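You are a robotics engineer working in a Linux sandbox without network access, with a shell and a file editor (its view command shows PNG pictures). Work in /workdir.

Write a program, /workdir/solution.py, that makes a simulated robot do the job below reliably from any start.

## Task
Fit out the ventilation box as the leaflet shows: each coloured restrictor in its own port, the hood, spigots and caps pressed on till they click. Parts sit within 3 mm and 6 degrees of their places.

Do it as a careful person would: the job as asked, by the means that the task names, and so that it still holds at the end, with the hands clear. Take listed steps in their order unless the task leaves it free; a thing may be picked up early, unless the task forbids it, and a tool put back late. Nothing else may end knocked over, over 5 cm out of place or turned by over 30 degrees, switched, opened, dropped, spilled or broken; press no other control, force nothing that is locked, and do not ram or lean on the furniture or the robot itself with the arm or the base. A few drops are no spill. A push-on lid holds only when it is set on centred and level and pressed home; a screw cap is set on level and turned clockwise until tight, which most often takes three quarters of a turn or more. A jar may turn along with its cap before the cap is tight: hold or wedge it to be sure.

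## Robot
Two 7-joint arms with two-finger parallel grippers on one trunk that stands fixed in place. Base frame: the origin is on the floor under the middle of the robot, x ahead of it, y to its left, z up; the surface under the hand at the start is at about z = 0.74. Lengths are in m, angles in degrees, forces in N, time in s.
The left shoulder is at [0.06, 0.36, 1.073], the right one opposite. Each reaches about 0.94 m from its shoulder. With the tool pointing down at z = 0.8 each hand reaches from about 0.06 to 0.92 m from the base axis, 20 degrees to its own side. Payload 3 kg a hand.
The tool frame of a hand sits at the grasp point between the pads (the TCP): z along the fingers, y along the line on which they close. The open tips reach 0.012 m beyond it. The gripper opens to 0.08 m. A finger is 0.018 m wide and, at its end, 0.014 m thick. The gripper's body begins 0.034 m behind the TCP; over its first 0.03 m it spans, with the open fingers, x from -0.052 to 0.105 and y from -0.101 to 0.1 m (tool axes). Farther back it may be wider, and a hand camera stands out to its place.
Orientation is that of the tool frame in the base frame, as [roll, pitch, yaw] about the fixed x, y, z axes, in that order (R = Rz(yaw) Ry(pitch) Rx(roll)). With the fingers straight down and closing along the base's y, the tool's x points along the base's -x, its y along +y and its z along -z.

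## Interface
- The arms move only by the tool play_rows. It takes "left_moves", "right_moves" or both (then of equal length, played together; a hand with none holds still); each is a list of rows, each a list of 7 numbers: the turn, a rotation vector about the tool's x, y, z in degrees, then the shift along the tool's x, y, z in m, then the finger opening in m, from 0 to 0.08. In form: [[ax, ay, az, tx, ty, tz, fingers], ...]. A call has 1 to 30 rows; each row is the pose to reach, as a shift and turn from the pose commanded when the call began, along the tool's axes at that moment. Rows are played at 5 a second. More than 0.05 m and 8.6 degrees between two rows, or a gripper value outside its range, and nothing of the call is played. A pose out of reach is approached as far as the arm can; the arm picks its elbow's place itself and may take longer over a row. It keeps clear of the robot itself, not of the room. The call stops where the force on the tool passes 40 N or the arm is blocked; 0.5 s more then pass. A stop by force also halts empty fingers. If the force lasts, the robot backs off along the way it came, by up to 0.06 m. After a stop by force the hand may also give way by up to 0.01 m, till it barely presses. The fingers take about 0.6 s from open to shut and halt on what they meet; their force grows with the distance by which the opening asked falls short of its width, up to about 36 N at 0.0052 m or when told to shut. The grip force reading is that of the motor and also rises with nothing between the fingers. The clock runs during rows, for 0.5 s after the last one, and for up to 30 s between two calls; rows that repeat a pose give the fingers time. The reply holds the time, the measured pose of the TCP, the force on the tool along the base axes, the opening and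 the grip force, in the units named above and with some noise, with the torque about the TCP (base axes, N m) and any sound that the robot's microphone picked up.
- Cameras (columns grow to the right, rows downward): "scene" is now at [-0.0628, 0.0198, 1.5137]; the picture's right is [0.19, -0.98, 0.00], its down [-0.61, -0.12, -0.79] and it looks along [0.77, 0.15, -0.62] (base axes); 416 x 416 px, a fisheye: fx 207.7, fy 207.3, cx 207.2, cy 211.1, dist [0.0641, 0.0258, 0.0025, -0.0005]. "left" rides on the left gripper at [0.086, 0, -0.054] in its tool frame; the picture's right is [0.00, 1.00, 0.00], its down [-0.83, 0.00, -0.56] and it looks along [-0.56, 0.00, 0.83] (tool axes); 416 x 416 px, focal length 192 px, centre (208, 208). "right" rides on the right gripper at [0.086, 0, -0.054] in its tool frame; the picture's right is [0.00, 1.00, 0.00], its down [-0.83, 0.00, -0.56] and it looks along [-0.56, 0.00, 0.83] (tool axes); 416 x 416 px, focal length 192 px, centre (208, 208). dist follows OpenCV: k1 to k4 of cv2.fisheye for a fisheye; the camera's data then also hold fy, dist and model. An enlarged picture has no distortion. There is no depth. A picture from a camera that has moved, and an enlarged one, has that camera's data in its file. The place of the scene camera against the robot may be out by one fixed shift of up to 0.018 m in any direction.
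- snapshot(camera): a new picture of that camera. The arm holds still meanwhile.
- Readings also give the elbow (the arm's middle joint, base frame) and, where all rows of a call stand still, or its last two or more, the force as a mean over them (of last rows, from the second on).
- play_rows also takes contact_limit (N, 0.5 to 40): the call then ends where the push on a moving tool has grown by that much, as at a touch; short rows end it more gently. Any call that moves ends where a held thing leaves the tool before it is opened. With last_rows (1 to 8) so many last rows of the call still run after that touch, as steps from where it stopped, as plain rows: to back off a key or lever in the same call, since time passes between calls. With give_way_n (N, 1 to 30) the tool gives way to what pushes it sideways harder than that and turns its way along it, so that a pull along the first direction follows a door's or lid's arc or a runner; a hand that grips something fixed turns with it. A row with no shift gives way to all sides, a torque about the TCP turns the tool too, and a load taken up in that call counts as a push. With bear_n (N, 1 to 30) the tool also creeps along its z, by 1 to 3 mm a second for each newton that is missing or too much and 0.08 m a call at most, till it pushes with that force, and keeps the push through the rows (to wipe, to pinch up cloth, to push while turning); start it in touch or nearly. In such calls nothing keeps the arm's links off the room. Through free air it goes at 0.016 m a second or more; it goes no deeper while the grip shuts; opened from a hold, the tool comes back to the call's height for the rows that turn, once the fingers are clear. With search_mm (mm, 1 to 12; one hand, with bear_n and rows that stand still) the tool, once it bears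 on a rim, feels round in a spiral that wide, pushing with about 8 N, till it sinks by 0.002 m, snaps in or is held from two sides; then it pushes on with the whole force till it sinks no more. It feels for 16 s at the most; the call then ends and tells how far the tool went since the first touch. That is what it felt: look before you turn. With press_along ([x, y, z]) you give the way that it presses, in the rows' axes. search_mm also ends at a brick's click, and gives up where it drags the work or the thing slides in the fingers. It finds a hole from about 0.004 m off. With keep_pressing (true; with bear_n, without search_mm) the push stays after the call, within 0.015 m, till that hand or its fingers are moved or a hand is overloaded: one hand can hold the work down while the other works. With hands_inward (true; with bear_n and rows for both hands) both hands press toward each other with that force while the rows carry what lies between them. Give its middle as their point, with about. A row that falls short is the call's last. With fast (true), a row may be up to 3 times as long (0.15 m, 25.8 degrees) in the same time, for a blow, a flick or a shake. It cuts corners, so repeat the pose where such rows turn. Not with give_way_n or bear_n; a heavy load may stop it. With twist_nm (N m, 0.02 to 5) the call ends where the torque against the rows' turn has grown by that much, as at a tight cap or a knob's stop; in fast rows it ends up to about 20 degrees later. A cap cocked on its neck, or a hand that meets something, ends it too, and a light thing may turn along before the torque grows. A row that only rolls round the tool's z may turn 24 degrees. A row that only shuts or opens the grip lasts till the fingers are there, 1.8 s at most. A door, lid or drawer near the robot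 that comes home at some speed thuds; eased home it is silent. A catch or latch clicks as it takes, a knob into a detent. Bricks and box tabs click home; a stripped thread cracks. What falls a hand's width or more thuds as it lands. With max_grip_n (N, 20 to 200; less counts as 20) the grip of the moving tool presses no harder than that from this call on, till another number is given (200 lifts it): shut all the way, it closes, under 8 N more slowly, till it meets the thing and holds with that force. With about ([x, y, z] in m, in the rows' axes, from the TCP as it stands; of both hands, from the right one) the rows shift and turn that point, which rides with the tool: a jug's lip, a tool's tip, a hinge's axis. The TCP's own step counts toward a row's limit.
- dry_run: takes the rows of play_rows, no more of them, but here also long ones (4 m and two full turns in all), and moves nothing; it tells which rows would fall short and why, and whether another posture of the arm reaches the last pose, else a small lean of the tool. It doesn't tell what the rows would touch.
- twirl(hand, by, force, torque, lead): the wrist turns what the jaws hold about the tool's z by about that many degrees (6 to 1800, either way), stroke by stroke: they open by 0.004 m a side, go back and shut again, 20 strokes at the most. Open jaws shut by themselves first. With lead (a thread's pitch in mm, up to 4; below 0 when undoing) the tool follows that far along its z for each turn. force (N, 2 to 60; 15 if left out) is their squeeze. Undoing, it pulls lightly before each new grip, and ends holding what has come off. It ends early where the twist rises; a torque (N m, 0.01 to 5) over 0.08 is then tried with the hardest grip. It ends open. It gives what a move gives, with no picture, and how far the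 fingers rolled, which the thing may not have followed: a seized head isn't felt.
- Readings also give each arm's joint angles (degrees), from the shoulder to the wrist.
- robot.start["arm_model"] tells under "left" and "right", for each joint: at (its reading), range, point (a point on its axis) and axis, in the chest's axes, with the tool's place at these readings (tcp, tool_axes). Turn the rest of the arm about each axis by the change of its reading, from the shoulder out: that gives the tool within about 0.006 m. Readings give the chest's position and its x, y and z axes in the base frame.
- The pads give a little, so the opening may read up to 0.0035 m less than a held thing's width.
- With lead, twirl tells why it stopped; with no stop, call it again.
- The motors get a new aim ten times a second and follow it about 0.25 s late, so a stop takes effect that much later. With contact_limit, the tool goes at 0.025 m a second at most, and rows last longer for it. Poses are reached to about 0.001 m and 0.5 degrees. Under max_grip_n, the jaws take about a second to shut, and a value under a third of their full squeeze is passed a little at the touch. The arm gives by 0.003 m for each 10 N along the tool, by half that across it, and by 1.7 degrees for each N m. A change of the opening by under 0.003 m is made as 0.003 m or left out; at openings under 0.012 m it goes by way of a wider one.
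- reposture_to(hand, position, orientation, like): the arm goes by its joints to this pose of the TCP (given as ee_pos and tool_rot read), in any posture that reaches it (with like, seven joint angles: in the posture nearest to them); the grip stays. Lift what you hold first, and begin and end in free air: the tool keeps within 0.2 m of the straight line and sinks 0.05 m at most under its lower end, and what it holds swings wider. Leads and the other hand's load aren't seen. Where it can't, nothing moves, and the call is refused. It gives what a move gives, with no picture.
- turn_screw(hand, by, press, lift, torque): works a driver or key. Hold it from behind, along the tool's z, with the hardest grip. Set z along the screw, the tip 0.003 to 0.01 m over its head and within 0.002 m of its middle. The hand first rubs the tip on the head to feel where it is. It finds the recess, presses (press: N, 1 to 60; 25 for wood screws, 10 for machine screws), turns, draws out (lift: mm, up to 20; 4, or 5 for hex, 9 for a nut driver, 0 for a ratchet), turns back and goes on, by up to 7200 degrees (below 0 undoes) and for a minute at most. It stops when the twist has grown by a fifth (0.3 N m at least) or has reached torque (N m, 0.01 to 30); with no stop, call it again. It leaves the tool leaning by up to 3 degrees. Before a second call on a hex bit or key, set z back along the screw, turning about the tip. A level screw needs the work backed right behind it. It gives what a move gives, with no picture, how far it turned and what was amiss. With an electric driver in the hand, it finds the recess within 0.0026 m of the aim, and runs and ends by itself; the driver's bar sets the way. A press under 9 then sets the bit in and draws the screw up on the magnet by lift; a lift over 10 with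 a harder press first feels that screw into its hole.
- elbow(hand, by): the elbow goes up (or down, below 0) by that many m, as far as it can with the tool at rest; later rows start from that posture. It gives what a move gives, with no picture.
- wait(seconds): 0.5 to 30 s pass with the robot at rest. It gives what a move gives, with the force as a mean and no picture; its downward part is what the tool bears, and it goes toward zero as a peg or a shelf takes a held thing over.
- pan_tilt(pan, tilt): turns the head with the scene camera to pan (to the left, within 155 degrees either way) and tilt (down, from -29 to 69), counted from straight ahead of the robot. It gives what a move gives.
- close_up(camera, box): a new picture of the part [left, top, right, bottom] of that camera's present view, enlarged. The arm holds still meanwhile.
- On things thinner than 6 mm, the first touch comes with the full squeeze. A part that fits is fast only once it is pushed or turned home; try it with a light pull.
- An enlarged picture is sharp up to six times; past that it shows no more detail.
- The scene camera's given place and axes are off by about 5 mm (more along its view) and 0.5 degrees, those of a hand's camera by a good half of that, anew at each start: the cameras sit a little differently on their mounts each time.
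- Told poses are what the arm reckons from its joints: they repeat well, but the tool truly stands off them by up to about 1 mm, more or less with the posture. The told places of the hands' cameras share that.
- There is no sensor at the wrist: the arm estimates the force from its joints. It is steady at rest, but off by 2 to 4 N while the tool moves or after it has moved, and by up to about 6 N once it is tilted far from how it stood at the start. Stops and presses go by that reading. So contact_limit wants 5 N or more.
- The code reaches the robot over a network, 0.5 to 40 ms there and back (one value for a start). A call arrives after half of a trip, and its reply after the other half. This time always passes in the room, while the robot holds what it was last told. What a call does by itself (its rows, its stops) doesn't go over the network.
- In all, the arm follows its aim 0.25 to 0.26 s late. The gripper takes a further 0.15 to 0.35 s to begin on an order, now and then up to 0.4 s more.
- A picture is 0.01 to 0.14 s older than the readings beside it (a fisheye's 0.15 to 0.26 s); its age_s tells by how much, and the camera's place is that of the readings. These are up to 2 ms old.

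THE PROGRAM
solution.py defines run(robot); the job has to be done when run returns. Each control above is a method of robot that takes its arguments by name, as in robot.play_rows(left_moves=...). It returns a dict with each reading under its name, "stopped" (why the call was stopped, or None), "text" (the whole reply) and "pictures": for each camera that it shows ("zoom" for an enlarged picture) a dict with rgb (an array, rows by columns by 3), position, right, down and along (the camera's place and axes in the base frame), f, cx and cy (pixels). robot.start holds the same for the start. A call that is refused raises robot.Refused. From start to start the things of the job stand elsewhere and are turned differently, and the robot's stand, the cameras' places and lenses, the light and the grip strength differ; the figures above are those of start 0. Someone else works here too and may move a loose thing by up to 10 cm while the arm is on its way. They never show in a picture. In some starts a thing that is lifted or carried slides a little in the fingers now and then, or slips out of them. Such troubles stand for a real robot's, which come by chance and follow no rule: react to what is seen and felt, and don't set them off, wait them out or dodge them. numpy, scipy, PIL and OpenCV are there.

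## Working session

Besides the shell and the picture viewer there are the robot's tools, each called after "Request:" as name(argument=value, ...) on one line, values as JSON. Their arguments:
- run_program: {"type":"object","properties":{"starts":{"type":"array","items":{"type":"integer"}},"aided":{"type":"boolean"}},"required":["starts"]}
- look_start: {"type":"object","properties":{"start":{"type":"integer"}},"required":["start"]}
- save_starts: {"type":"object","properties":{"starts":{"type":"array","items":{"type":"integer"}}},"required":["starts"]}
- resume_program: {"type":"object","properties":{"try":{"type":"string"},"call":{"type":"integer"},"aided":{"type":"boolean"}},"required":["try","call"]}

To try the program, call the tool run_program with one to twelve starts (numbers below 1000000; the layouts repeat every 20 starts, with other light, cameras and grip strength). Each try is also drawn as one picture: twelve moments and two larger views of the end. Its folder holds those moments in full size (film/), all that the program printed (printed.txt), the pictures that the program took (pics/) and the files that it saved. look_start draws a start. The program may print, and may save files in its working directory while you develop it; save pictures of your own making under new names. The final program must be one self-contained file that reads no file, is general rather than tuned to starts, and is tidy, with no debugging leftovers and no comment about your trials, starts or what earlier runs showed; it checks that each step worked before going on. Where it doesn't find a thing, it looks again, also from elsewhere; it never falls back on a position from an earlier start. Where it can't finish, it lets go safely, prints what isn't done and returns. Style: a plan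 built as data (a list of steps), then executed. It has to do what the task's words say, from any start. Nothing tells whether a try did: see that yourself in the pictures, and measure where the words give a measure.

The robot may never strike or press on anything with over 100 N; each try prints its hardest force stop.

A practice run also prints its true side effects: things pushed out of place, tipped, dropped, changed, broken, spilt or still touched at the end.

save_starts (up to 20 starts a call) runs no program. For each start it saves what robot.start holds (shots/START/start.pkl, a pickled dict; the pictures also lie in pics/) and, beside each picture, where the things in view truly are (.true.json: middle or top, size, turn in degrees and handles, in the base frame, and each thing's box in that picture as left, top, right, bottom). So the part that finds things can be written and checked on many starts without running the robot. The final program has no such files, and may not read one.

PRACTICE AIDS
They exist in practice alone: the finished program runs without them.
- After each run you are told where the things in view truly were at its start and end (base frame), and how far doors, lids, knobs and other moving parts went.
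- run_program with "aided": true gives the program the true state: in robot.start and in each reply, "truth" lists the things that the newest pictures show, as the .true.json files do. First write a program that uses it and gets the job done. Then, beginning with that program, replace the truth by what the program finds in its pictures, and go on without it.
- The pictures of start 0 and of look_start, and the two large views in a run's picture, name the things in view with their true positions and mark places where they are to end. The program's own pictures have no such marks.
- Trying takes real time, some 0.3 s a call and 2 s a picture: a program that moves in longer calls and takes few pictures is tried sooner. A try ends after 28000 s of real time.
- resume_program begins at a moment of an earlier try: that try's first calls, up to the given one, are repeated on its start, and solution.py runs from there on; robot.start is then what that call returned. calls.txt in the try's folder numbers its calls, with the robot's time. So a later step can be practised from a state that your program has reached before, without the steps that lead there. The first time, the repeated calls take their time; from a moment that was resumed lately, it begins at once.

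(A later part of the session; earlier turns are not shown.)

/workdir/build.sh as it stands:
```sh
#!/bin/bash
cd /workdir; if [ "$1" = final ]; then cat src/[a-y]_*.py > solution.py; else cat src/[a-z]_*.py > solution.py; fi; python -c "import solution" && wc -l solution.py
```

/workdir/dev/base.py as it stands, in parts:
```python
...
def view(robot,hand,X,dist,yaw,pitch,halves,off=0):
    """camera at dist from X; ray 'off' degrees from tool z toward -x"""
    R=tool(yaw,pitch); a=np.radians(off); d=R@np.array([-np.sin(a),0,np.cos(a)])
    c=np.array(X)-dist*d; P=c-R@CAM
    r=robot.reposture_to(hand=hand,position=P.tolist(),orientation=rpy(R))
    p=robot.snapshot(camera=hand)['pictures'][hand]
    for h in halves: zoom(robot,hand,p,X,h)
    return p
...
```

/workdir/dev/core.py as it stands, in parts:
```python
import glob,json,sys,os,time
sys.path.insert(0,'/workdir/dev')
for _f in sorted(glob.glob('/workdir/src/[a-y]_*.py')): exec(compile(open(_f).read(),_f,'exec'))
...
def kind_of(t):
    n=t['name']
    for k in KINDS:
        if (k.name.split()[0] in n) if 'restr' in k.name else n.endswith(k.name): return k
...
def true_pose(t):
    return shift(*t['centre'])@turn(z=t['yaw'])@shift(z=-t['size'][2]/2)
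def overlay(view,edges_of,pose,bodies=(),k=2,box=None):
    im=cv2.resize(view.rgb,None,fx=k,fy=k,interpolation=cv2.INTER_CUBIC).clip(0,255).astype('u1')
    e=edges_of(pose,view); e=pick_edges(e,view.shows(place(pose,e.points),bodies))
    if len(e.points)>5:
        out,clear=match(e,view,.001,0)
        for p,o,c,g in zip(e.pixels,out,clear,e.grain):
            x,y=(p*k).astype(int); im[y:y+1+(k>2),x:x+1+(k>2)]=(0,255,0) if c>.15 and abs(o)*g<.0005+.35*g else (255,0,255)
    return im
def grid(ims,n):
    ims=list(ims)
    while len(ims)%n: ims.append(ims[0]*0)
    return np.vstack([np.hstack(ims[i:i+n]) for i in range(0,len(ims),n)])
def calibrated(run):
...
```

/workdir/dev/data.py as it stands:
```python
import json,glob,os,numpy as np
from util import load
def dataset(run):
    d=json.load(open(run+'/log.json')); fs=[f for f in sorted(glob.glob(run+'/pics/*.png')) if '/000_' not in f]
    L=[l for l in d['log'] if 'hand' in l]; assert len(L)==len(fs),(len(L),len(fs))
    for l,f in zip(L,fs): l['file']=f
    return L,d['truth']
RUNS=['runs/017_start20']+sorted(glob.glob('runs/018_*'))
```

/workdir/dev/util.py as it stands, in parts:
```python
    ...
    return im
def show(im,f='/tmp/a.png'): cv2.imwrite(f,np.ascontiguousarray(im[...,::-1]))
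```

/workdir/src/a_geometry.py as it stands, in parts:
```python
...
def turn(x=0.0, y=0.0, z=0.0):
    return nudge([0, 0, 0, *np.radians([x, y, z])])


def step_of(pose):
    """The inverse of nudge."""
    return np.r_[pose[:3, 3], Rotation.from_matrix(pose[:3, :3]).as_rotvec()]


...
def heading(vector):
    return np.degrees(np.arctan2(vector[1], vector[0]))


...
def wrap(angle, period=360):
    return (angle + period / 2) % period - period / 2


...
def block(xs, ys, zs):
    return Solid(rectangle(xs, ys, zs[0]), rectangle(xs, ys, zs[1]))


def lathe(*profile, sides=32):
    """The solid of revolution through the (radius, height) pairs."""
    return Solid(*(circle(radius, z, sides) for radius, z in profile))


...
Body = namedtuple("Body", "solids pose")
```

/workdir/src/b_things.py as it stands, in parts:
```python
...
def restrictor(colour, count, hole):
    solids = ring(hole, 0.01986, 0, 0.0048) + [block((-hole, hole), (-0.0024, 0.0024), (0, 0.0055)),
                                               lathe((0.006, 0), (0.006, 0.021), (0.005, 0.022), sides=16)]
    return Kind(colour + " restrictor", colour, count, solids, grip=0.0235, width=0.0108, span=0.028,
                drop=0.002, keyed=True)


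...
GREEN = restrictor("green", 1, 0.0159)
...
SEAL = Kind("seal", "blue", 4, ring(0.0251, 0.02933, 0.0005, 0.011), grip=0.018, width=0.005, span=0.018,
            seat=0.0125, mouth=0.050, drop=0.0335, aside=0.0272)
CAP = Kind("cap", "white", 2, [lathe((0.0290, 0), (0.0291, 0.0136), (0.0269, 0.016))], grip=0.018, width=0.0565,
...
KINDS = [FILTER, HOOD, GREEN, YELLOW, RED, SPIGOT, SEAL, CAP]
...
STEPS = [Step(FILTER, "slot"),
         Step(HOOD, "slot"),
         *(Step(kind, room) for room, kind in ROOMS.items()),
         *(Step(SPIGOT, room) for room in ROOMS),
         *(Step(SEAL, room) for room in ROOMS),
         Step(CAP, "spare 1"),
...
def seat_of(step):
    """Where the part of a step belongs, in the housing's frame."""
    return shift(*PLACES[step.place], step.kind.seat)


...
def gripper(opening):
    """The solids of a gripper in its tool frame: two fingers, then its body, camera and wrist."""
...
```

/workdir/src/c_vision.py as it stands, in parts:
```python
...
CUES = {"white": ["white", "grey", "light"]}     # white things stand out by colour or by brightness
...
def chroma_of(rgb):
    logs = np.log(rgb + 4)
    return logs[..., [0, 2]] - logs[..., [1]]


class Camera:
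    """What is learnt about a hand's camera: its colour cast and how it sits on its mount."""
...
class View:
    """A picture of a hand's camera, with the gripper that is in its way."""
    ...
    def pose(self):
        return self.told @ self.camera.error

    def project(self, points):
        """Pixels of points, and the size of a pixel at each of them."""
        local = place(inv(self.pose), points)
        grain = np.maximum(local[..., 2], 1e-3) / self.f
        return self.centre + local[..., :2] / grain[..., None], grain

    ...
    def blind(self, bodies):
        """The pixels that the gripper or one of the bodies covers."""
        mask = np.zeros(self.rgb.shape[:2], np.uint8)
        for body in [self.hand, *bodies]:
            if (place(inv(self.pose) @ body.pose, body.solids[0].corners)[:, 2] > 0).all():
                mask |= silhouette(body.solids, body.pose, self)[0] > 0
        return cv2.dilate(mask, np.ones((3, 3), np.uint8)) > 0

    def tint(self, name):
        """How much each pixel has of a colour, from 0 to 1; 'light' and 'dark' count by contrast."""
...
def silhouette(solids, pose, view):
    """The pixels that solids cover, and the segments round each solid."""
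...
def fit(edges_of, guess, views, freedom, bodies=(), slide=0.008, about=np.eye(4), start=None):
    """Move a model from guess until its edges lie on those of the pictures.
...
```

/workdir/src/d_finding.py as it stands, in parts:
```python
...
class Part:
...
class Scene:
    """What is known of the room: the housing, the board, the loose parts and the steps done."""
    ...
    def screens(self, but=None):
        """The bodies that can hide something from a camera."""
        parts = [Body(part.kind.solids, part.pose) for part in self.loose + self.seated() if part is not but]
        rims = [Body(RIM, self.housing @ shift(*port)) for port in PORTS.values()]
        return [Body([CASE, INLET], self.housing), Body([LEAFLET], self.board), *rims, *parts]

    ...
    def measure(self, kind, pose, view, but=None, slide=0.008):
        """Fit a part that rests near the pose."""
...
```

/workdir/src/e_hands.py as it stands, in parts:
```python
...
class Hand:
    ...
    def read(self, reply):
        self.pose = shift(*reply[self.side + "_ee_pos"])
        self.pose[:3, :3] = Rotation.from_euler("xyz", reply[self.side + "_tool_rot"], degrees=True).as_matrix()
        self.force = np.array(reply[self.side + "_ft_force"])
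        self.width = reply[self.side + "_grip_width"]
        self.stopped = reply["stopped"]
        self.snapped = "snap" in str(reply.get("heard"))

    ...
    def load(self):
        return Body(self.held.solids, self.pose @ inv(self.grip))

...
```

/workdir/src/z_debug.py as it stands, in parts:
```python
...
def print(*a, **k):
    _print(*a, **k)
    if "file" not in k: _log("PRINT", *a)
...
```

```bash
cd /workdir; cut -c1-170 runs/019_start73/log.txt | sed -n '176,215p'; tail -1 runs/019_start73/log.txt; cat > dev/pics.py <<'E'
# python dev/pics.py run cols n1 n2 ... -> /tmp/a.png
import sys,glob,cv2,numpy as np,os
run=sys.argv[1]; run=run if '/' in run else glob.glob('/workdir/runs/'+run+'*')[0]; cols=int(sys.argv[2]); ims=[]
for n in sys.argv[3:]:
    f=glob.glob('%s/pics/%03d_*.png'%(run,int(n)))
    im=cv2.imread(f[0]) if f else np.zeros((416,416,3),'u1'); im=cv2.resize(im,(416,416)); cv2.putText(im,n,(3,15),0,.5,(0,255,255)); ims.append(im)
while len(ims)%cols: ims.append(ims[0]*0)
im=np.vstack([np.hstack(ims[i:i+cols]) for i in range(0,len(ims),cols)]); s=float(os.environ.get('SC',1)); cv2.imwrite('/tmp/a.png',cv2.resize(im,None,fx=s,fy=s,interpolation=cv2.INTER_AREA))
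E
SC=0.8 python dev/pics.py 019_start73 5 35 36 41 59 68 107 116 165 209 271 316 317 322 346 394
```

```text
 440.0   #358 track 0.79/1.05 [-0.4  0.4  0.4  0.1  0.   0. ] z 0.2
 441.3   #360 grip 1.00/0.12 [ 0.5  0.1 -0.   0.3  0.2 -0.8] w 0.0048 vs truth [-0.7 -1.2 -0.1]
 441.3   #361 track 0.76/0.77 [ 0.1  0.1 -0.3  0.  -0.  -0. ] z -0.1
 446.4   #367 feel from [ 0.3 -0.1] to [-1.1  0.4  0.7] F [-0.5  1.1  0.6]
 448.9   #370 inspect 0.94/0.15 [-0.3  0.3  0.6  0.9  0.3 -1.1] True vs truth [-1.  -0.7 -0.8]
 448.9 STEP #370 seal study
 448.9  #370 take right cost 0.9 lean 0 [ 508. -367.  748.] 
 455.5   #374 measure 0.98/0.28 [-0.9 -1.8  0.3] slant 16 vs truth [-1.3 -0.1 -0.7]
 459.2   #377 feel from [-0.  -3.7] to [ 0.7 -0.3 -0.1] F [-1.   0.8  1.9]
 461.9   w 0.0048 twist 4 q [-38  18  33 149  20  19 -66]
 467.3   #382 grip 0.97/0.24 [ 0.2  2.   0.5  0.1 -0.2 -0.1] w 0.0048 vs truth [-1.1 -0.9 -0.6]
 467.3   #382 track 0.77/0.66 [ 0.2  0.2  0.1  0.  -0.  -0. ] z -0.0
 468.3   #384 grip 1.00/0.12 [ 0.  -0.  -0.   0.   0.1 -0.9] w 0.0048 vs truth [-0.9 -0.8 -0.6]
 468.3   #385 track 0.79/0.37 [-0.2 -0.  -0.   0.   0.   0. ] z -0.0
 471.2   #388 feel from [ 0.2 -0.3] to [-0.  -0.4  0.1] F [-0.3  1.2  1.6]
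 473.8   #391 inspect 0.89/0.15 [ 0.8 -0.2  0.6  0.4 -0.9 -3.3] True vs truth [-1.1 -0.6 -0.7]
 473.8 STEP #391 cap spare 1
 473.8  #391 take left cost 0.7 lean 0 [416. 320. 749.] 
 483.2   #396 measure 0.98/0.19 [-0.1  0.1  0.4] slant 0 vs truth [ 1.1 -0.   0.3]
 487.6   #400 feel from [-0.5  0.2] to [-0.   0.2  0.4] F [ 2.5 -2.  -1.5]
 490.6   w 0.0562 twist 3 q [-14  10  16 162 -15   9 -32]
 494.7   #405 grip 0.66/0.15 [ 0.5 -0.2  3.6 -0.5 -1.  -0.3] w 0.0557 vs truth [-0.2  1.1  1.2]
 494.7   #405 track 0.83/0.81 [ 0.1  1.3 -0.1  0.  -0.1 -0. ] z -0.2
 496.2   #407 grip 0.75/0.14 [-0.7 -0.5  0.5 -0.  -1.7 -0.3] w 0.0557 vs truth [0.4 0.2 0.6]
 496.2   #408 track 0.48/0.12 [-0.8 -0.3  0.3  0.  -0.   0.1] z -0.2
 496.2 PRINT cap for spare 1: the housing could not be measured
 504.0   #412 grip 0.99/0.14 [ 0.9  1.8  0.1  0.1 -0.2 -1.2] w 0.0557 vs truth [ 1.1 -0.1  0.1]
 506.5    #414 heard None stopped stopped in row 4 (left hand): the force on the tool changed by as much as was asked; the c
 506.5   #414 feel from [0.3 1. ] to [-0.   0.2  4.2] F [ 1.1 -1.  -0.3]
 509.0  #416 take left cost 0.7 lean 0 [425. 477. 749.] 
 515.6   #420 measure 0.99/0.19 [1.2 2.5 0.4] slant 0 vs truth [-340.1  314.8    0.2]
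 520.8   #425 feel from [-0.6 -0.2] to [ 0.3 -0.1 -0.9] F [ 0.2  0.3 -0.3]
 523.8   w 0.0569 twist -62 q [-64  16  37 155 -39  16 -79]
 528.6   #430 grip 0.71/0.15 [ 0.5 -0.3 -0.7  0.2  0.1  0.2] w 0.0564 vs truth [-119.9 -138.2  173.8]
 528.6   #430 track 0.82/0.85 [ 0.  -0.   0.1  0.  -0.  -0. ] z -0.1
 530.0   #432 grip 0.79/0.15 [-0.8 -0.4  0.6 -0.2  0.7  0. ] w 0.0564 vs truth [-118.7 -136.9  106.8]
 530.0   #433 track 0.53/0.10 [-1.  -0.7  0.7  0.   0.   0.2] z -0.1
 530.0 PRINT cap for spare 1: the housing could not be measured
 535.0   #437 grip 0.74/0.15 [ 0.8 -0.1 -0.4  0.   0.1  0.1] w 0.0564 vs truth [-321.4 -134.5   49.7]
 537.8    #439 heard None stopped stopped in row 4 (left hand): the force on the tool changed by as much as was asked; the c
 686.7 END cpu 93 done 14
```

View /tmp/a.png

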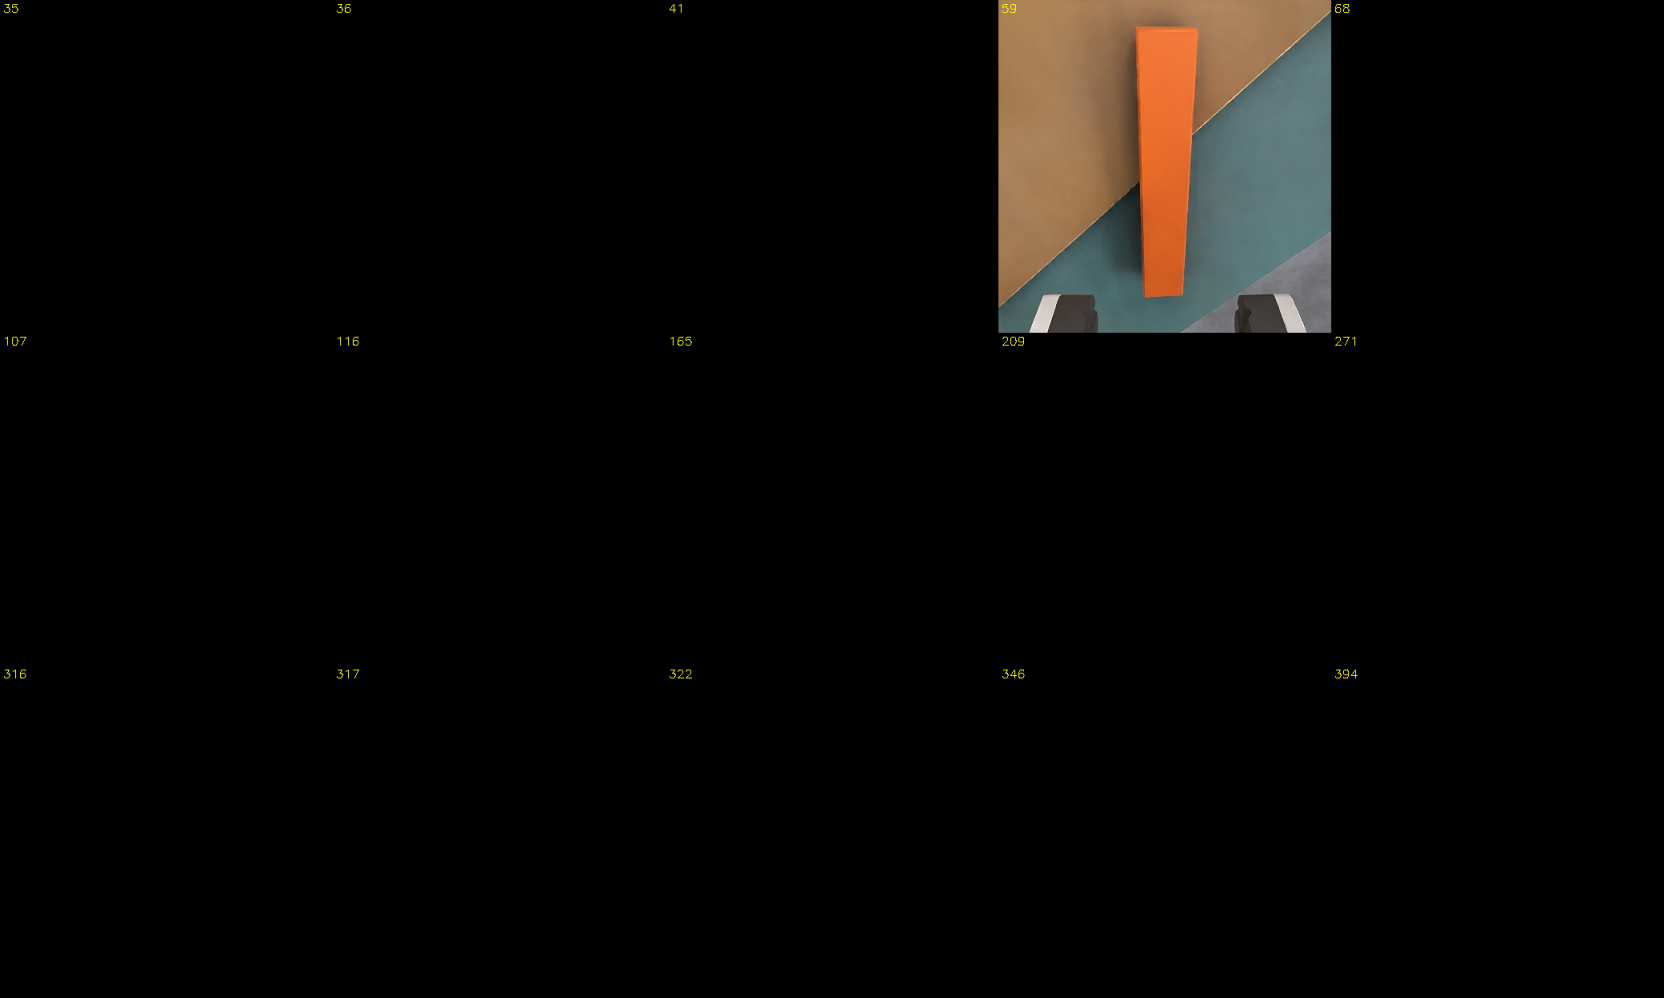

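```bash
cd /workdir; ls runs/019_start73/pics | grep png | wc -l; ls runs/019_start73/pics | grep png | tail -3; cat > dev/replay.py <<'E'
import sys; sys.path.insert(0,'/workdir/dev')
from core import *
import pickle
def rundir(run): return run if '/' in run else sorted(glob.glob('/workdir/runs/'+run+'*'))[0]
_C={}
def records(run):
    run=rundir(run)
    if run not in _C:
        R=pickle.load(open(run+'/views.pkl','rb')); fs=sorted([f for f in glob.glob(run+'/pics/*.png') if '/000_' not in f],key=lambda f:int(os.path.basename(f).split('_')[0]))
        for r,f in zip(R,fs): r['file']=f
        _C[run]={r['n']:r for r in R if 'file' in r}
    return _C[run]
def rec(run,n):
    r=records(run)[n]; c=Camera(); c.error,c.cast=r['error'],r['cast']
    v=View(load(r['file']),c,Body(gripper(round(r['width'],3))[:3],r['pose']))
    S=Scene(); S.housing,S.board=r['housing'],r['board']; S.loose=[Part(KINDS[i],p) for i,p in r['loose']]; S.done=STEPS[:r['done']]
    return v,S,r
if __name__=='__main__':
    ims=[]
    for a in sys.argv[3:]:
        run,n=(a.split(':') if ':' in a else (sys.argv[1],a))
        R=records(run); n=min(R,key=lambda k:abs(k-int(n))); im=cv2.resize(load(R[n]['file'])['rgb'],(416,416)); cv2.putText(im,str(n),(3,15),0,.5,(255,255,0)); ims.append(im)
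    s=float(os.environ.get('SC',.75)); show(cv2.resize(grid(ims,int(sys.argv[2])),None,fx=s,fy=s,interpolation=cv2.INTER_AREA))
E
rm dev/pics.py; python dev/replay.py 019_start73 5 35 36 41 59 68 107 116 165 209 271 316 322 346 407 408
```

```text
130
604_left.png
606_zoom.png
607_left.png
```

View /tmp/a.png

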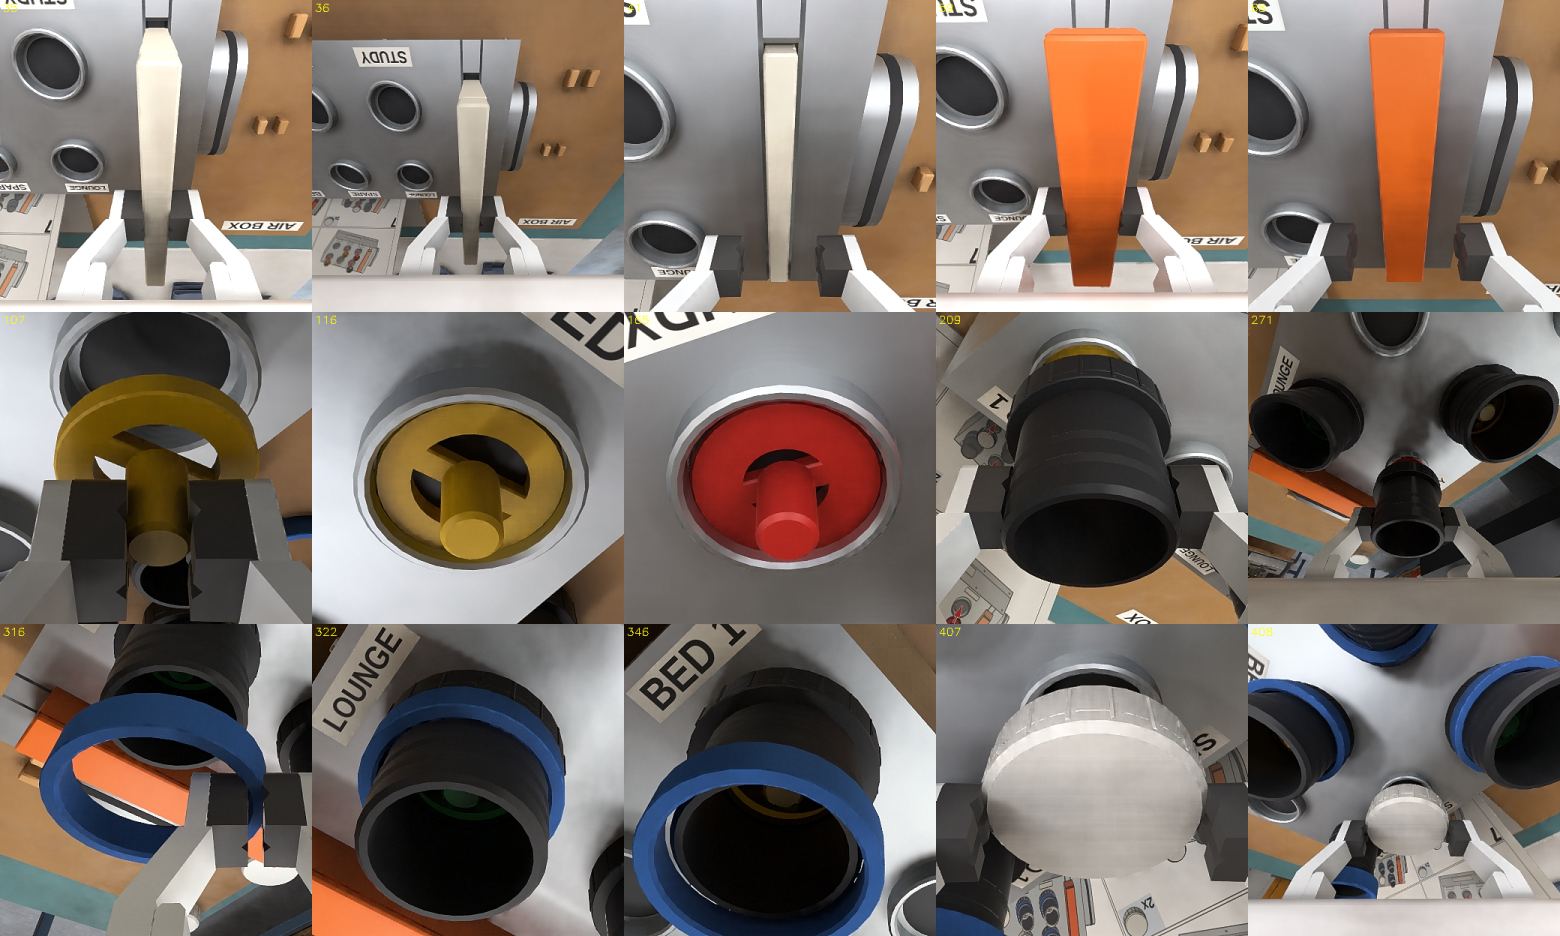

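```bash
cd /workdir; cat > /tmp/t13.py <<'E'
import sys; sys.path.insert(0,'dev')
from replay import *
ims=[]
for n in (92,116,141,165):
    v,S,r=rec('019_start73',n); st=STEPS[r['done']]; seat=S.housing@seat_of(st)
    f=fit(partial(part_edges,st.kind),seat,[v],(.001,.001,.0003,1,1,4),S.screens(),.002); print(f.support,f.length,step_of(inv(seat)@f.pose)[:3]*1000)
    ims.append(overlay(v,partial(part_edges,st.kind),seat,S.screens(),k=1))
show(grid(ims,4))
E
python /tmp/t13.py
```

```text
0.810126582278481 0.1230458216595945 [-0.28  1.57  0.28]
0.5207547169811321 0.08336381365217907 [ 0.66 -0.49  0.19]
0.5756457564575646 0.08552289936341323 [0.67 0.13 0.15]
0.5503875968992248 0.040653977110228764 [-0.12  0.83  0.14]
```

View /tmp/a.png

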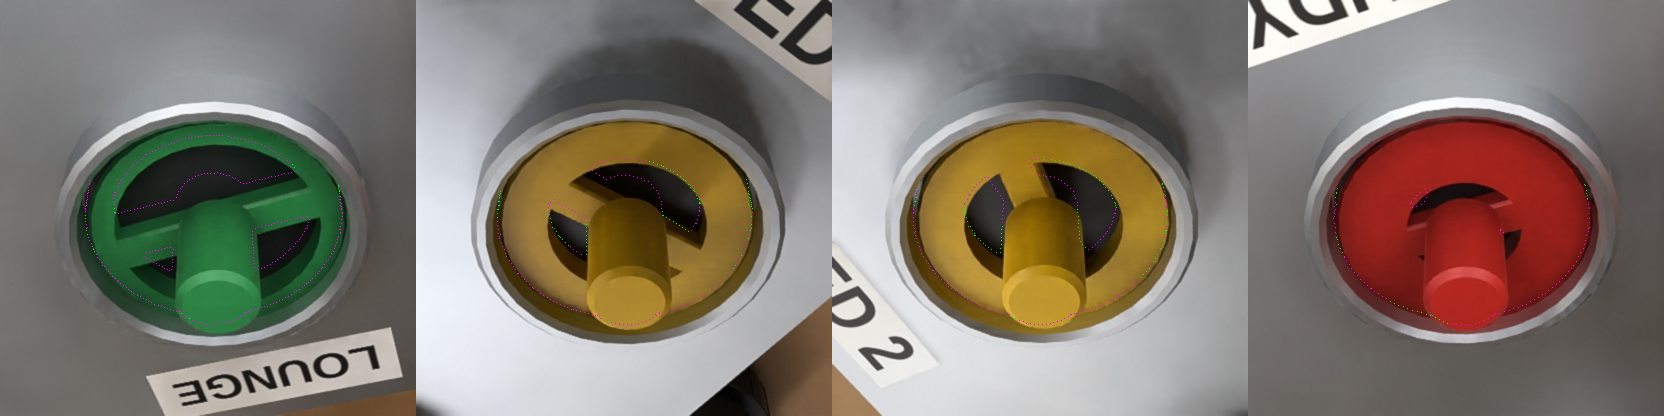

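```bash
cd /workdir; python - <<'E'
p='src/b_things.py'; s=open(p).read()
s=s.replace("lathe((0.006, 0), (0.006, 0.021)","lathe((0.006, 0.0045), (0.006, 0.021)").replace("aside=0.0272","aside=0.026")
open(p,'w').write(s)
E
cat > /tmp/t13.py <<'E'
import sys; sys.path.insert(0,'dev')
from replay import *
ims=[]
for cue in (0,1):
  if cue: CUES.update({c:[c,'light'] for c in ('green','yellow','red')})
  for n in (92,116,141,165):
    v,S,r=rec('019_start73',n); st=STEPS[r['done']]; seat=S.housing@seat_of(st)
    f=fit(partial(part_edges,st.kind),seat,[v],(.002,.002,.002,2,2,4),S.screens(),.003); d=step_of(inv(seat)@f.pose); print('%.2f %.2f'%f[1:],d[:3]*1000,np.degrees(d[3:]))
    if cue: ims.append(overlay(v,partial(part_edges,st.kind),f.pose,S.screens(),k=1))
  for n in (72,96,120,145):
    v,S,r=rec('019_start73',n); st=STEPS[r['done']]; p=min([p for p in S.loose if p.kind is st.kind],key=lambda p:norm((p.pose-r['pose'])[:2,3]))
    f=S.measure(p.kind,p.pose,v,p); print('   m %.2f %.2f'%f[1:],f.pose[:3,3]*1000,round(heading(f.pose[:,0]),1))
  for n in (82,107,131,155):
    v,S,r=rec('019_start73',n); k=KINDS[r['held']]; e=r['pose']@inv(r['grip'])
    f=fit(partial(part_edges,k),e,[v],(0.002, 0.002, 0.0015, 1, 1.5, 2),slide=.004,about=r['grip']); d=step_of(inv(e)@f.pose); print('      g %.2f %.2f'%f[1:],d[:3]*1000,np.degrees(d[3:]))
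show(grid(ims,4))
E
python /tmp/t13.py
```

```text
0.89 0.12 [-0.35  1.15  0.87] [ 0.01 -0.01  4.2 ]
0.59 0.08 [0.26 0.19 1.5 ] [-0.8  -0.46  5.49]
0.66 0.09 [0.38 0.44 1.1 ] [-0.41 -1.06 -6.55]
0.65 0.05 [-0.52  0.02  1.27] [-1.52 -0.89  1.7 ]
   m 0.95 0.22 [465.43 404.83 749.61] 100.2
   m 0.88 0.15 [417.21 125.52 749.93] -150.0
   m 0.96 0.15 [418.32 -19.28 749.71] 179.2
   m 0.97 0.10 [423.92  48.87 749.8 ] -94.4
      g 0.94 0.07 [0.16 0.7  1.13] [-2.33  0.51 -0.07]
      g 0.83 0.05 [ 0.27 -0.57  0.5 ] [1.06 0.61 2.23]
      g 0.82 0.05 [-0.19 -0.41 -0.22] [0.18 0.58 0.8 ]
      g 0.94 0.04 [ 0.45 -0.33  0.04] [ 0.4  -0.1   1.36]
0.95 0.12 [-0.36  1.49  0.44] [0.24 0.17 4.14]
0.94 0.09 [ 1.37 -1.21 -1.16] [-0.28 -0.37  5.97]
0.94 0.09 [ 0.89  0.15 -0.24] [ 0.44  0.29 -3.43]
0.92 0.05 [ 0.33  2.1  -1.33] [0.55 0.22 0.63]
   m 0.94 0.22 [465.45 404.82 749.58] 100.1
   m 0.86 0.14 [417.22 125.55 749.91] -122.2
   m 0.93 0.15 [418.38 -19.31 749.56] 178.9
   m 0.98 0.10 [423.91  48.87 749.81] -95.6
      g 0.92 0.07 [0.21 0.83 1.26] [-2.22  0.48  0.06]
      g 0.88 0.05 [ 0.13 -0.46  0.07] [0.39 0.41 1.4 ]
      g 0.85 0.05 [-0.15 -0.39 -0.11] [ 0.4   0.74 -0.6 ]
      g 0.93 0.04 [ 0.45 -0.36  0.05] [ 0.33 -0.12  0.67]
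```

```bash
cd /workdir; cat > /tmp/t14.py <<'E'
import sys; sys.path.insert(0,'dev')
from replay import *
def bar_yaw(kind,pose,view,w=.0024,top=.0055,bot=0):
    hole=kind.solids[-2].corners[:,0].max(); bar=block((-hole,hole),(-w,w),(bot,top))
    cover=silhouette(kind.solids[:-2]+kind.solids[-1:],pose,view)[0]
    free=(cv2.dilate(cover,np.ones((3,3)))==0)&(silhouette([kind.hull],pose,view)[0]>0)&~view.blind([])
    ch=chroma_of(view.rgb)-view.camera.cast
    t=view.tint(kind.colour)
    W=(t-.5)*free
    A=np.arange(0,180,1.); sc=np.array([(silhouette([bar],pose@turn(z=a),view)[0]*W).sum() for a in A])
    a=A[sc.argmax()]; near=abs(wrap(A-a,180))<12; k=np.maximum(sc-sc.max()+.15*np.ptp(sc),0)*near
    return a+(k*wrap(A-a,180)).sum()/k.sum(),W
E={}; ims=[]
for run in RUNS:
    L,T,cams,H=calibrated(run)
    for l in L:
        if l['tag']=='prezoom' and 'restr' in l['thing']['name']:
            t=l['thing']; k=kind_of(t); v=l['view']; P=true_pose(t)
            f=fit(partial(part_edges,k),P,[v],(.006,.006,.0009,1,1,8))
            a,W=bar_yaw(k,f.pose,v); E.setdefault(k.name,[]).append((wrap(heading(f.pose[:,0])-t['yaw'],180),wrap(heading(f.pose[:,0])+a-t['yaw'],180)))
            if k is not GREEN and len(ims)<36:
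                c=v.project(f.pose[:3,3])[0].astype(int); s=np.s_[c[1]-70:c[1]+70,c[0]-70:c[0]+70]
                ims+= [cv2.resize(v.rgb[s].astype('u1'),(180,180)),cv2.resize(np.dstack([(W[s]*255+127).astype('u1')]*3),(180,180))]
for k in E: print(k,'\n',np.array(E[k]).T.round())
show(grid(ims,8))
E
python /tmp/t14.py
```

```text
yellow restrictor 
 [[ 2. -1. -2.  1. -0. -3.  1. -0.  1.  2.  1.  2. -0.  0.  1. -1. -1. -0.]
 [ 3. -2. -1.  2.  1. -3.  1. -2.  2.  2.  1.  3. -1. -0.  2. -2. -1. -2.]]
green restrictor 
 [[-0. -2. -1.  1.  2.  2.  1. -1. -1.]
 [-0. -0. -1.  1.  1.  2.  1. -1. -1.]]
red restrictor 
 [[ -0.   0.   1.  -1.  -1.   1.  -0.  -1.  -1.]
 [ -4.   2.  -3. -13.   1.   2.   0.  -2.  -1.]]
```

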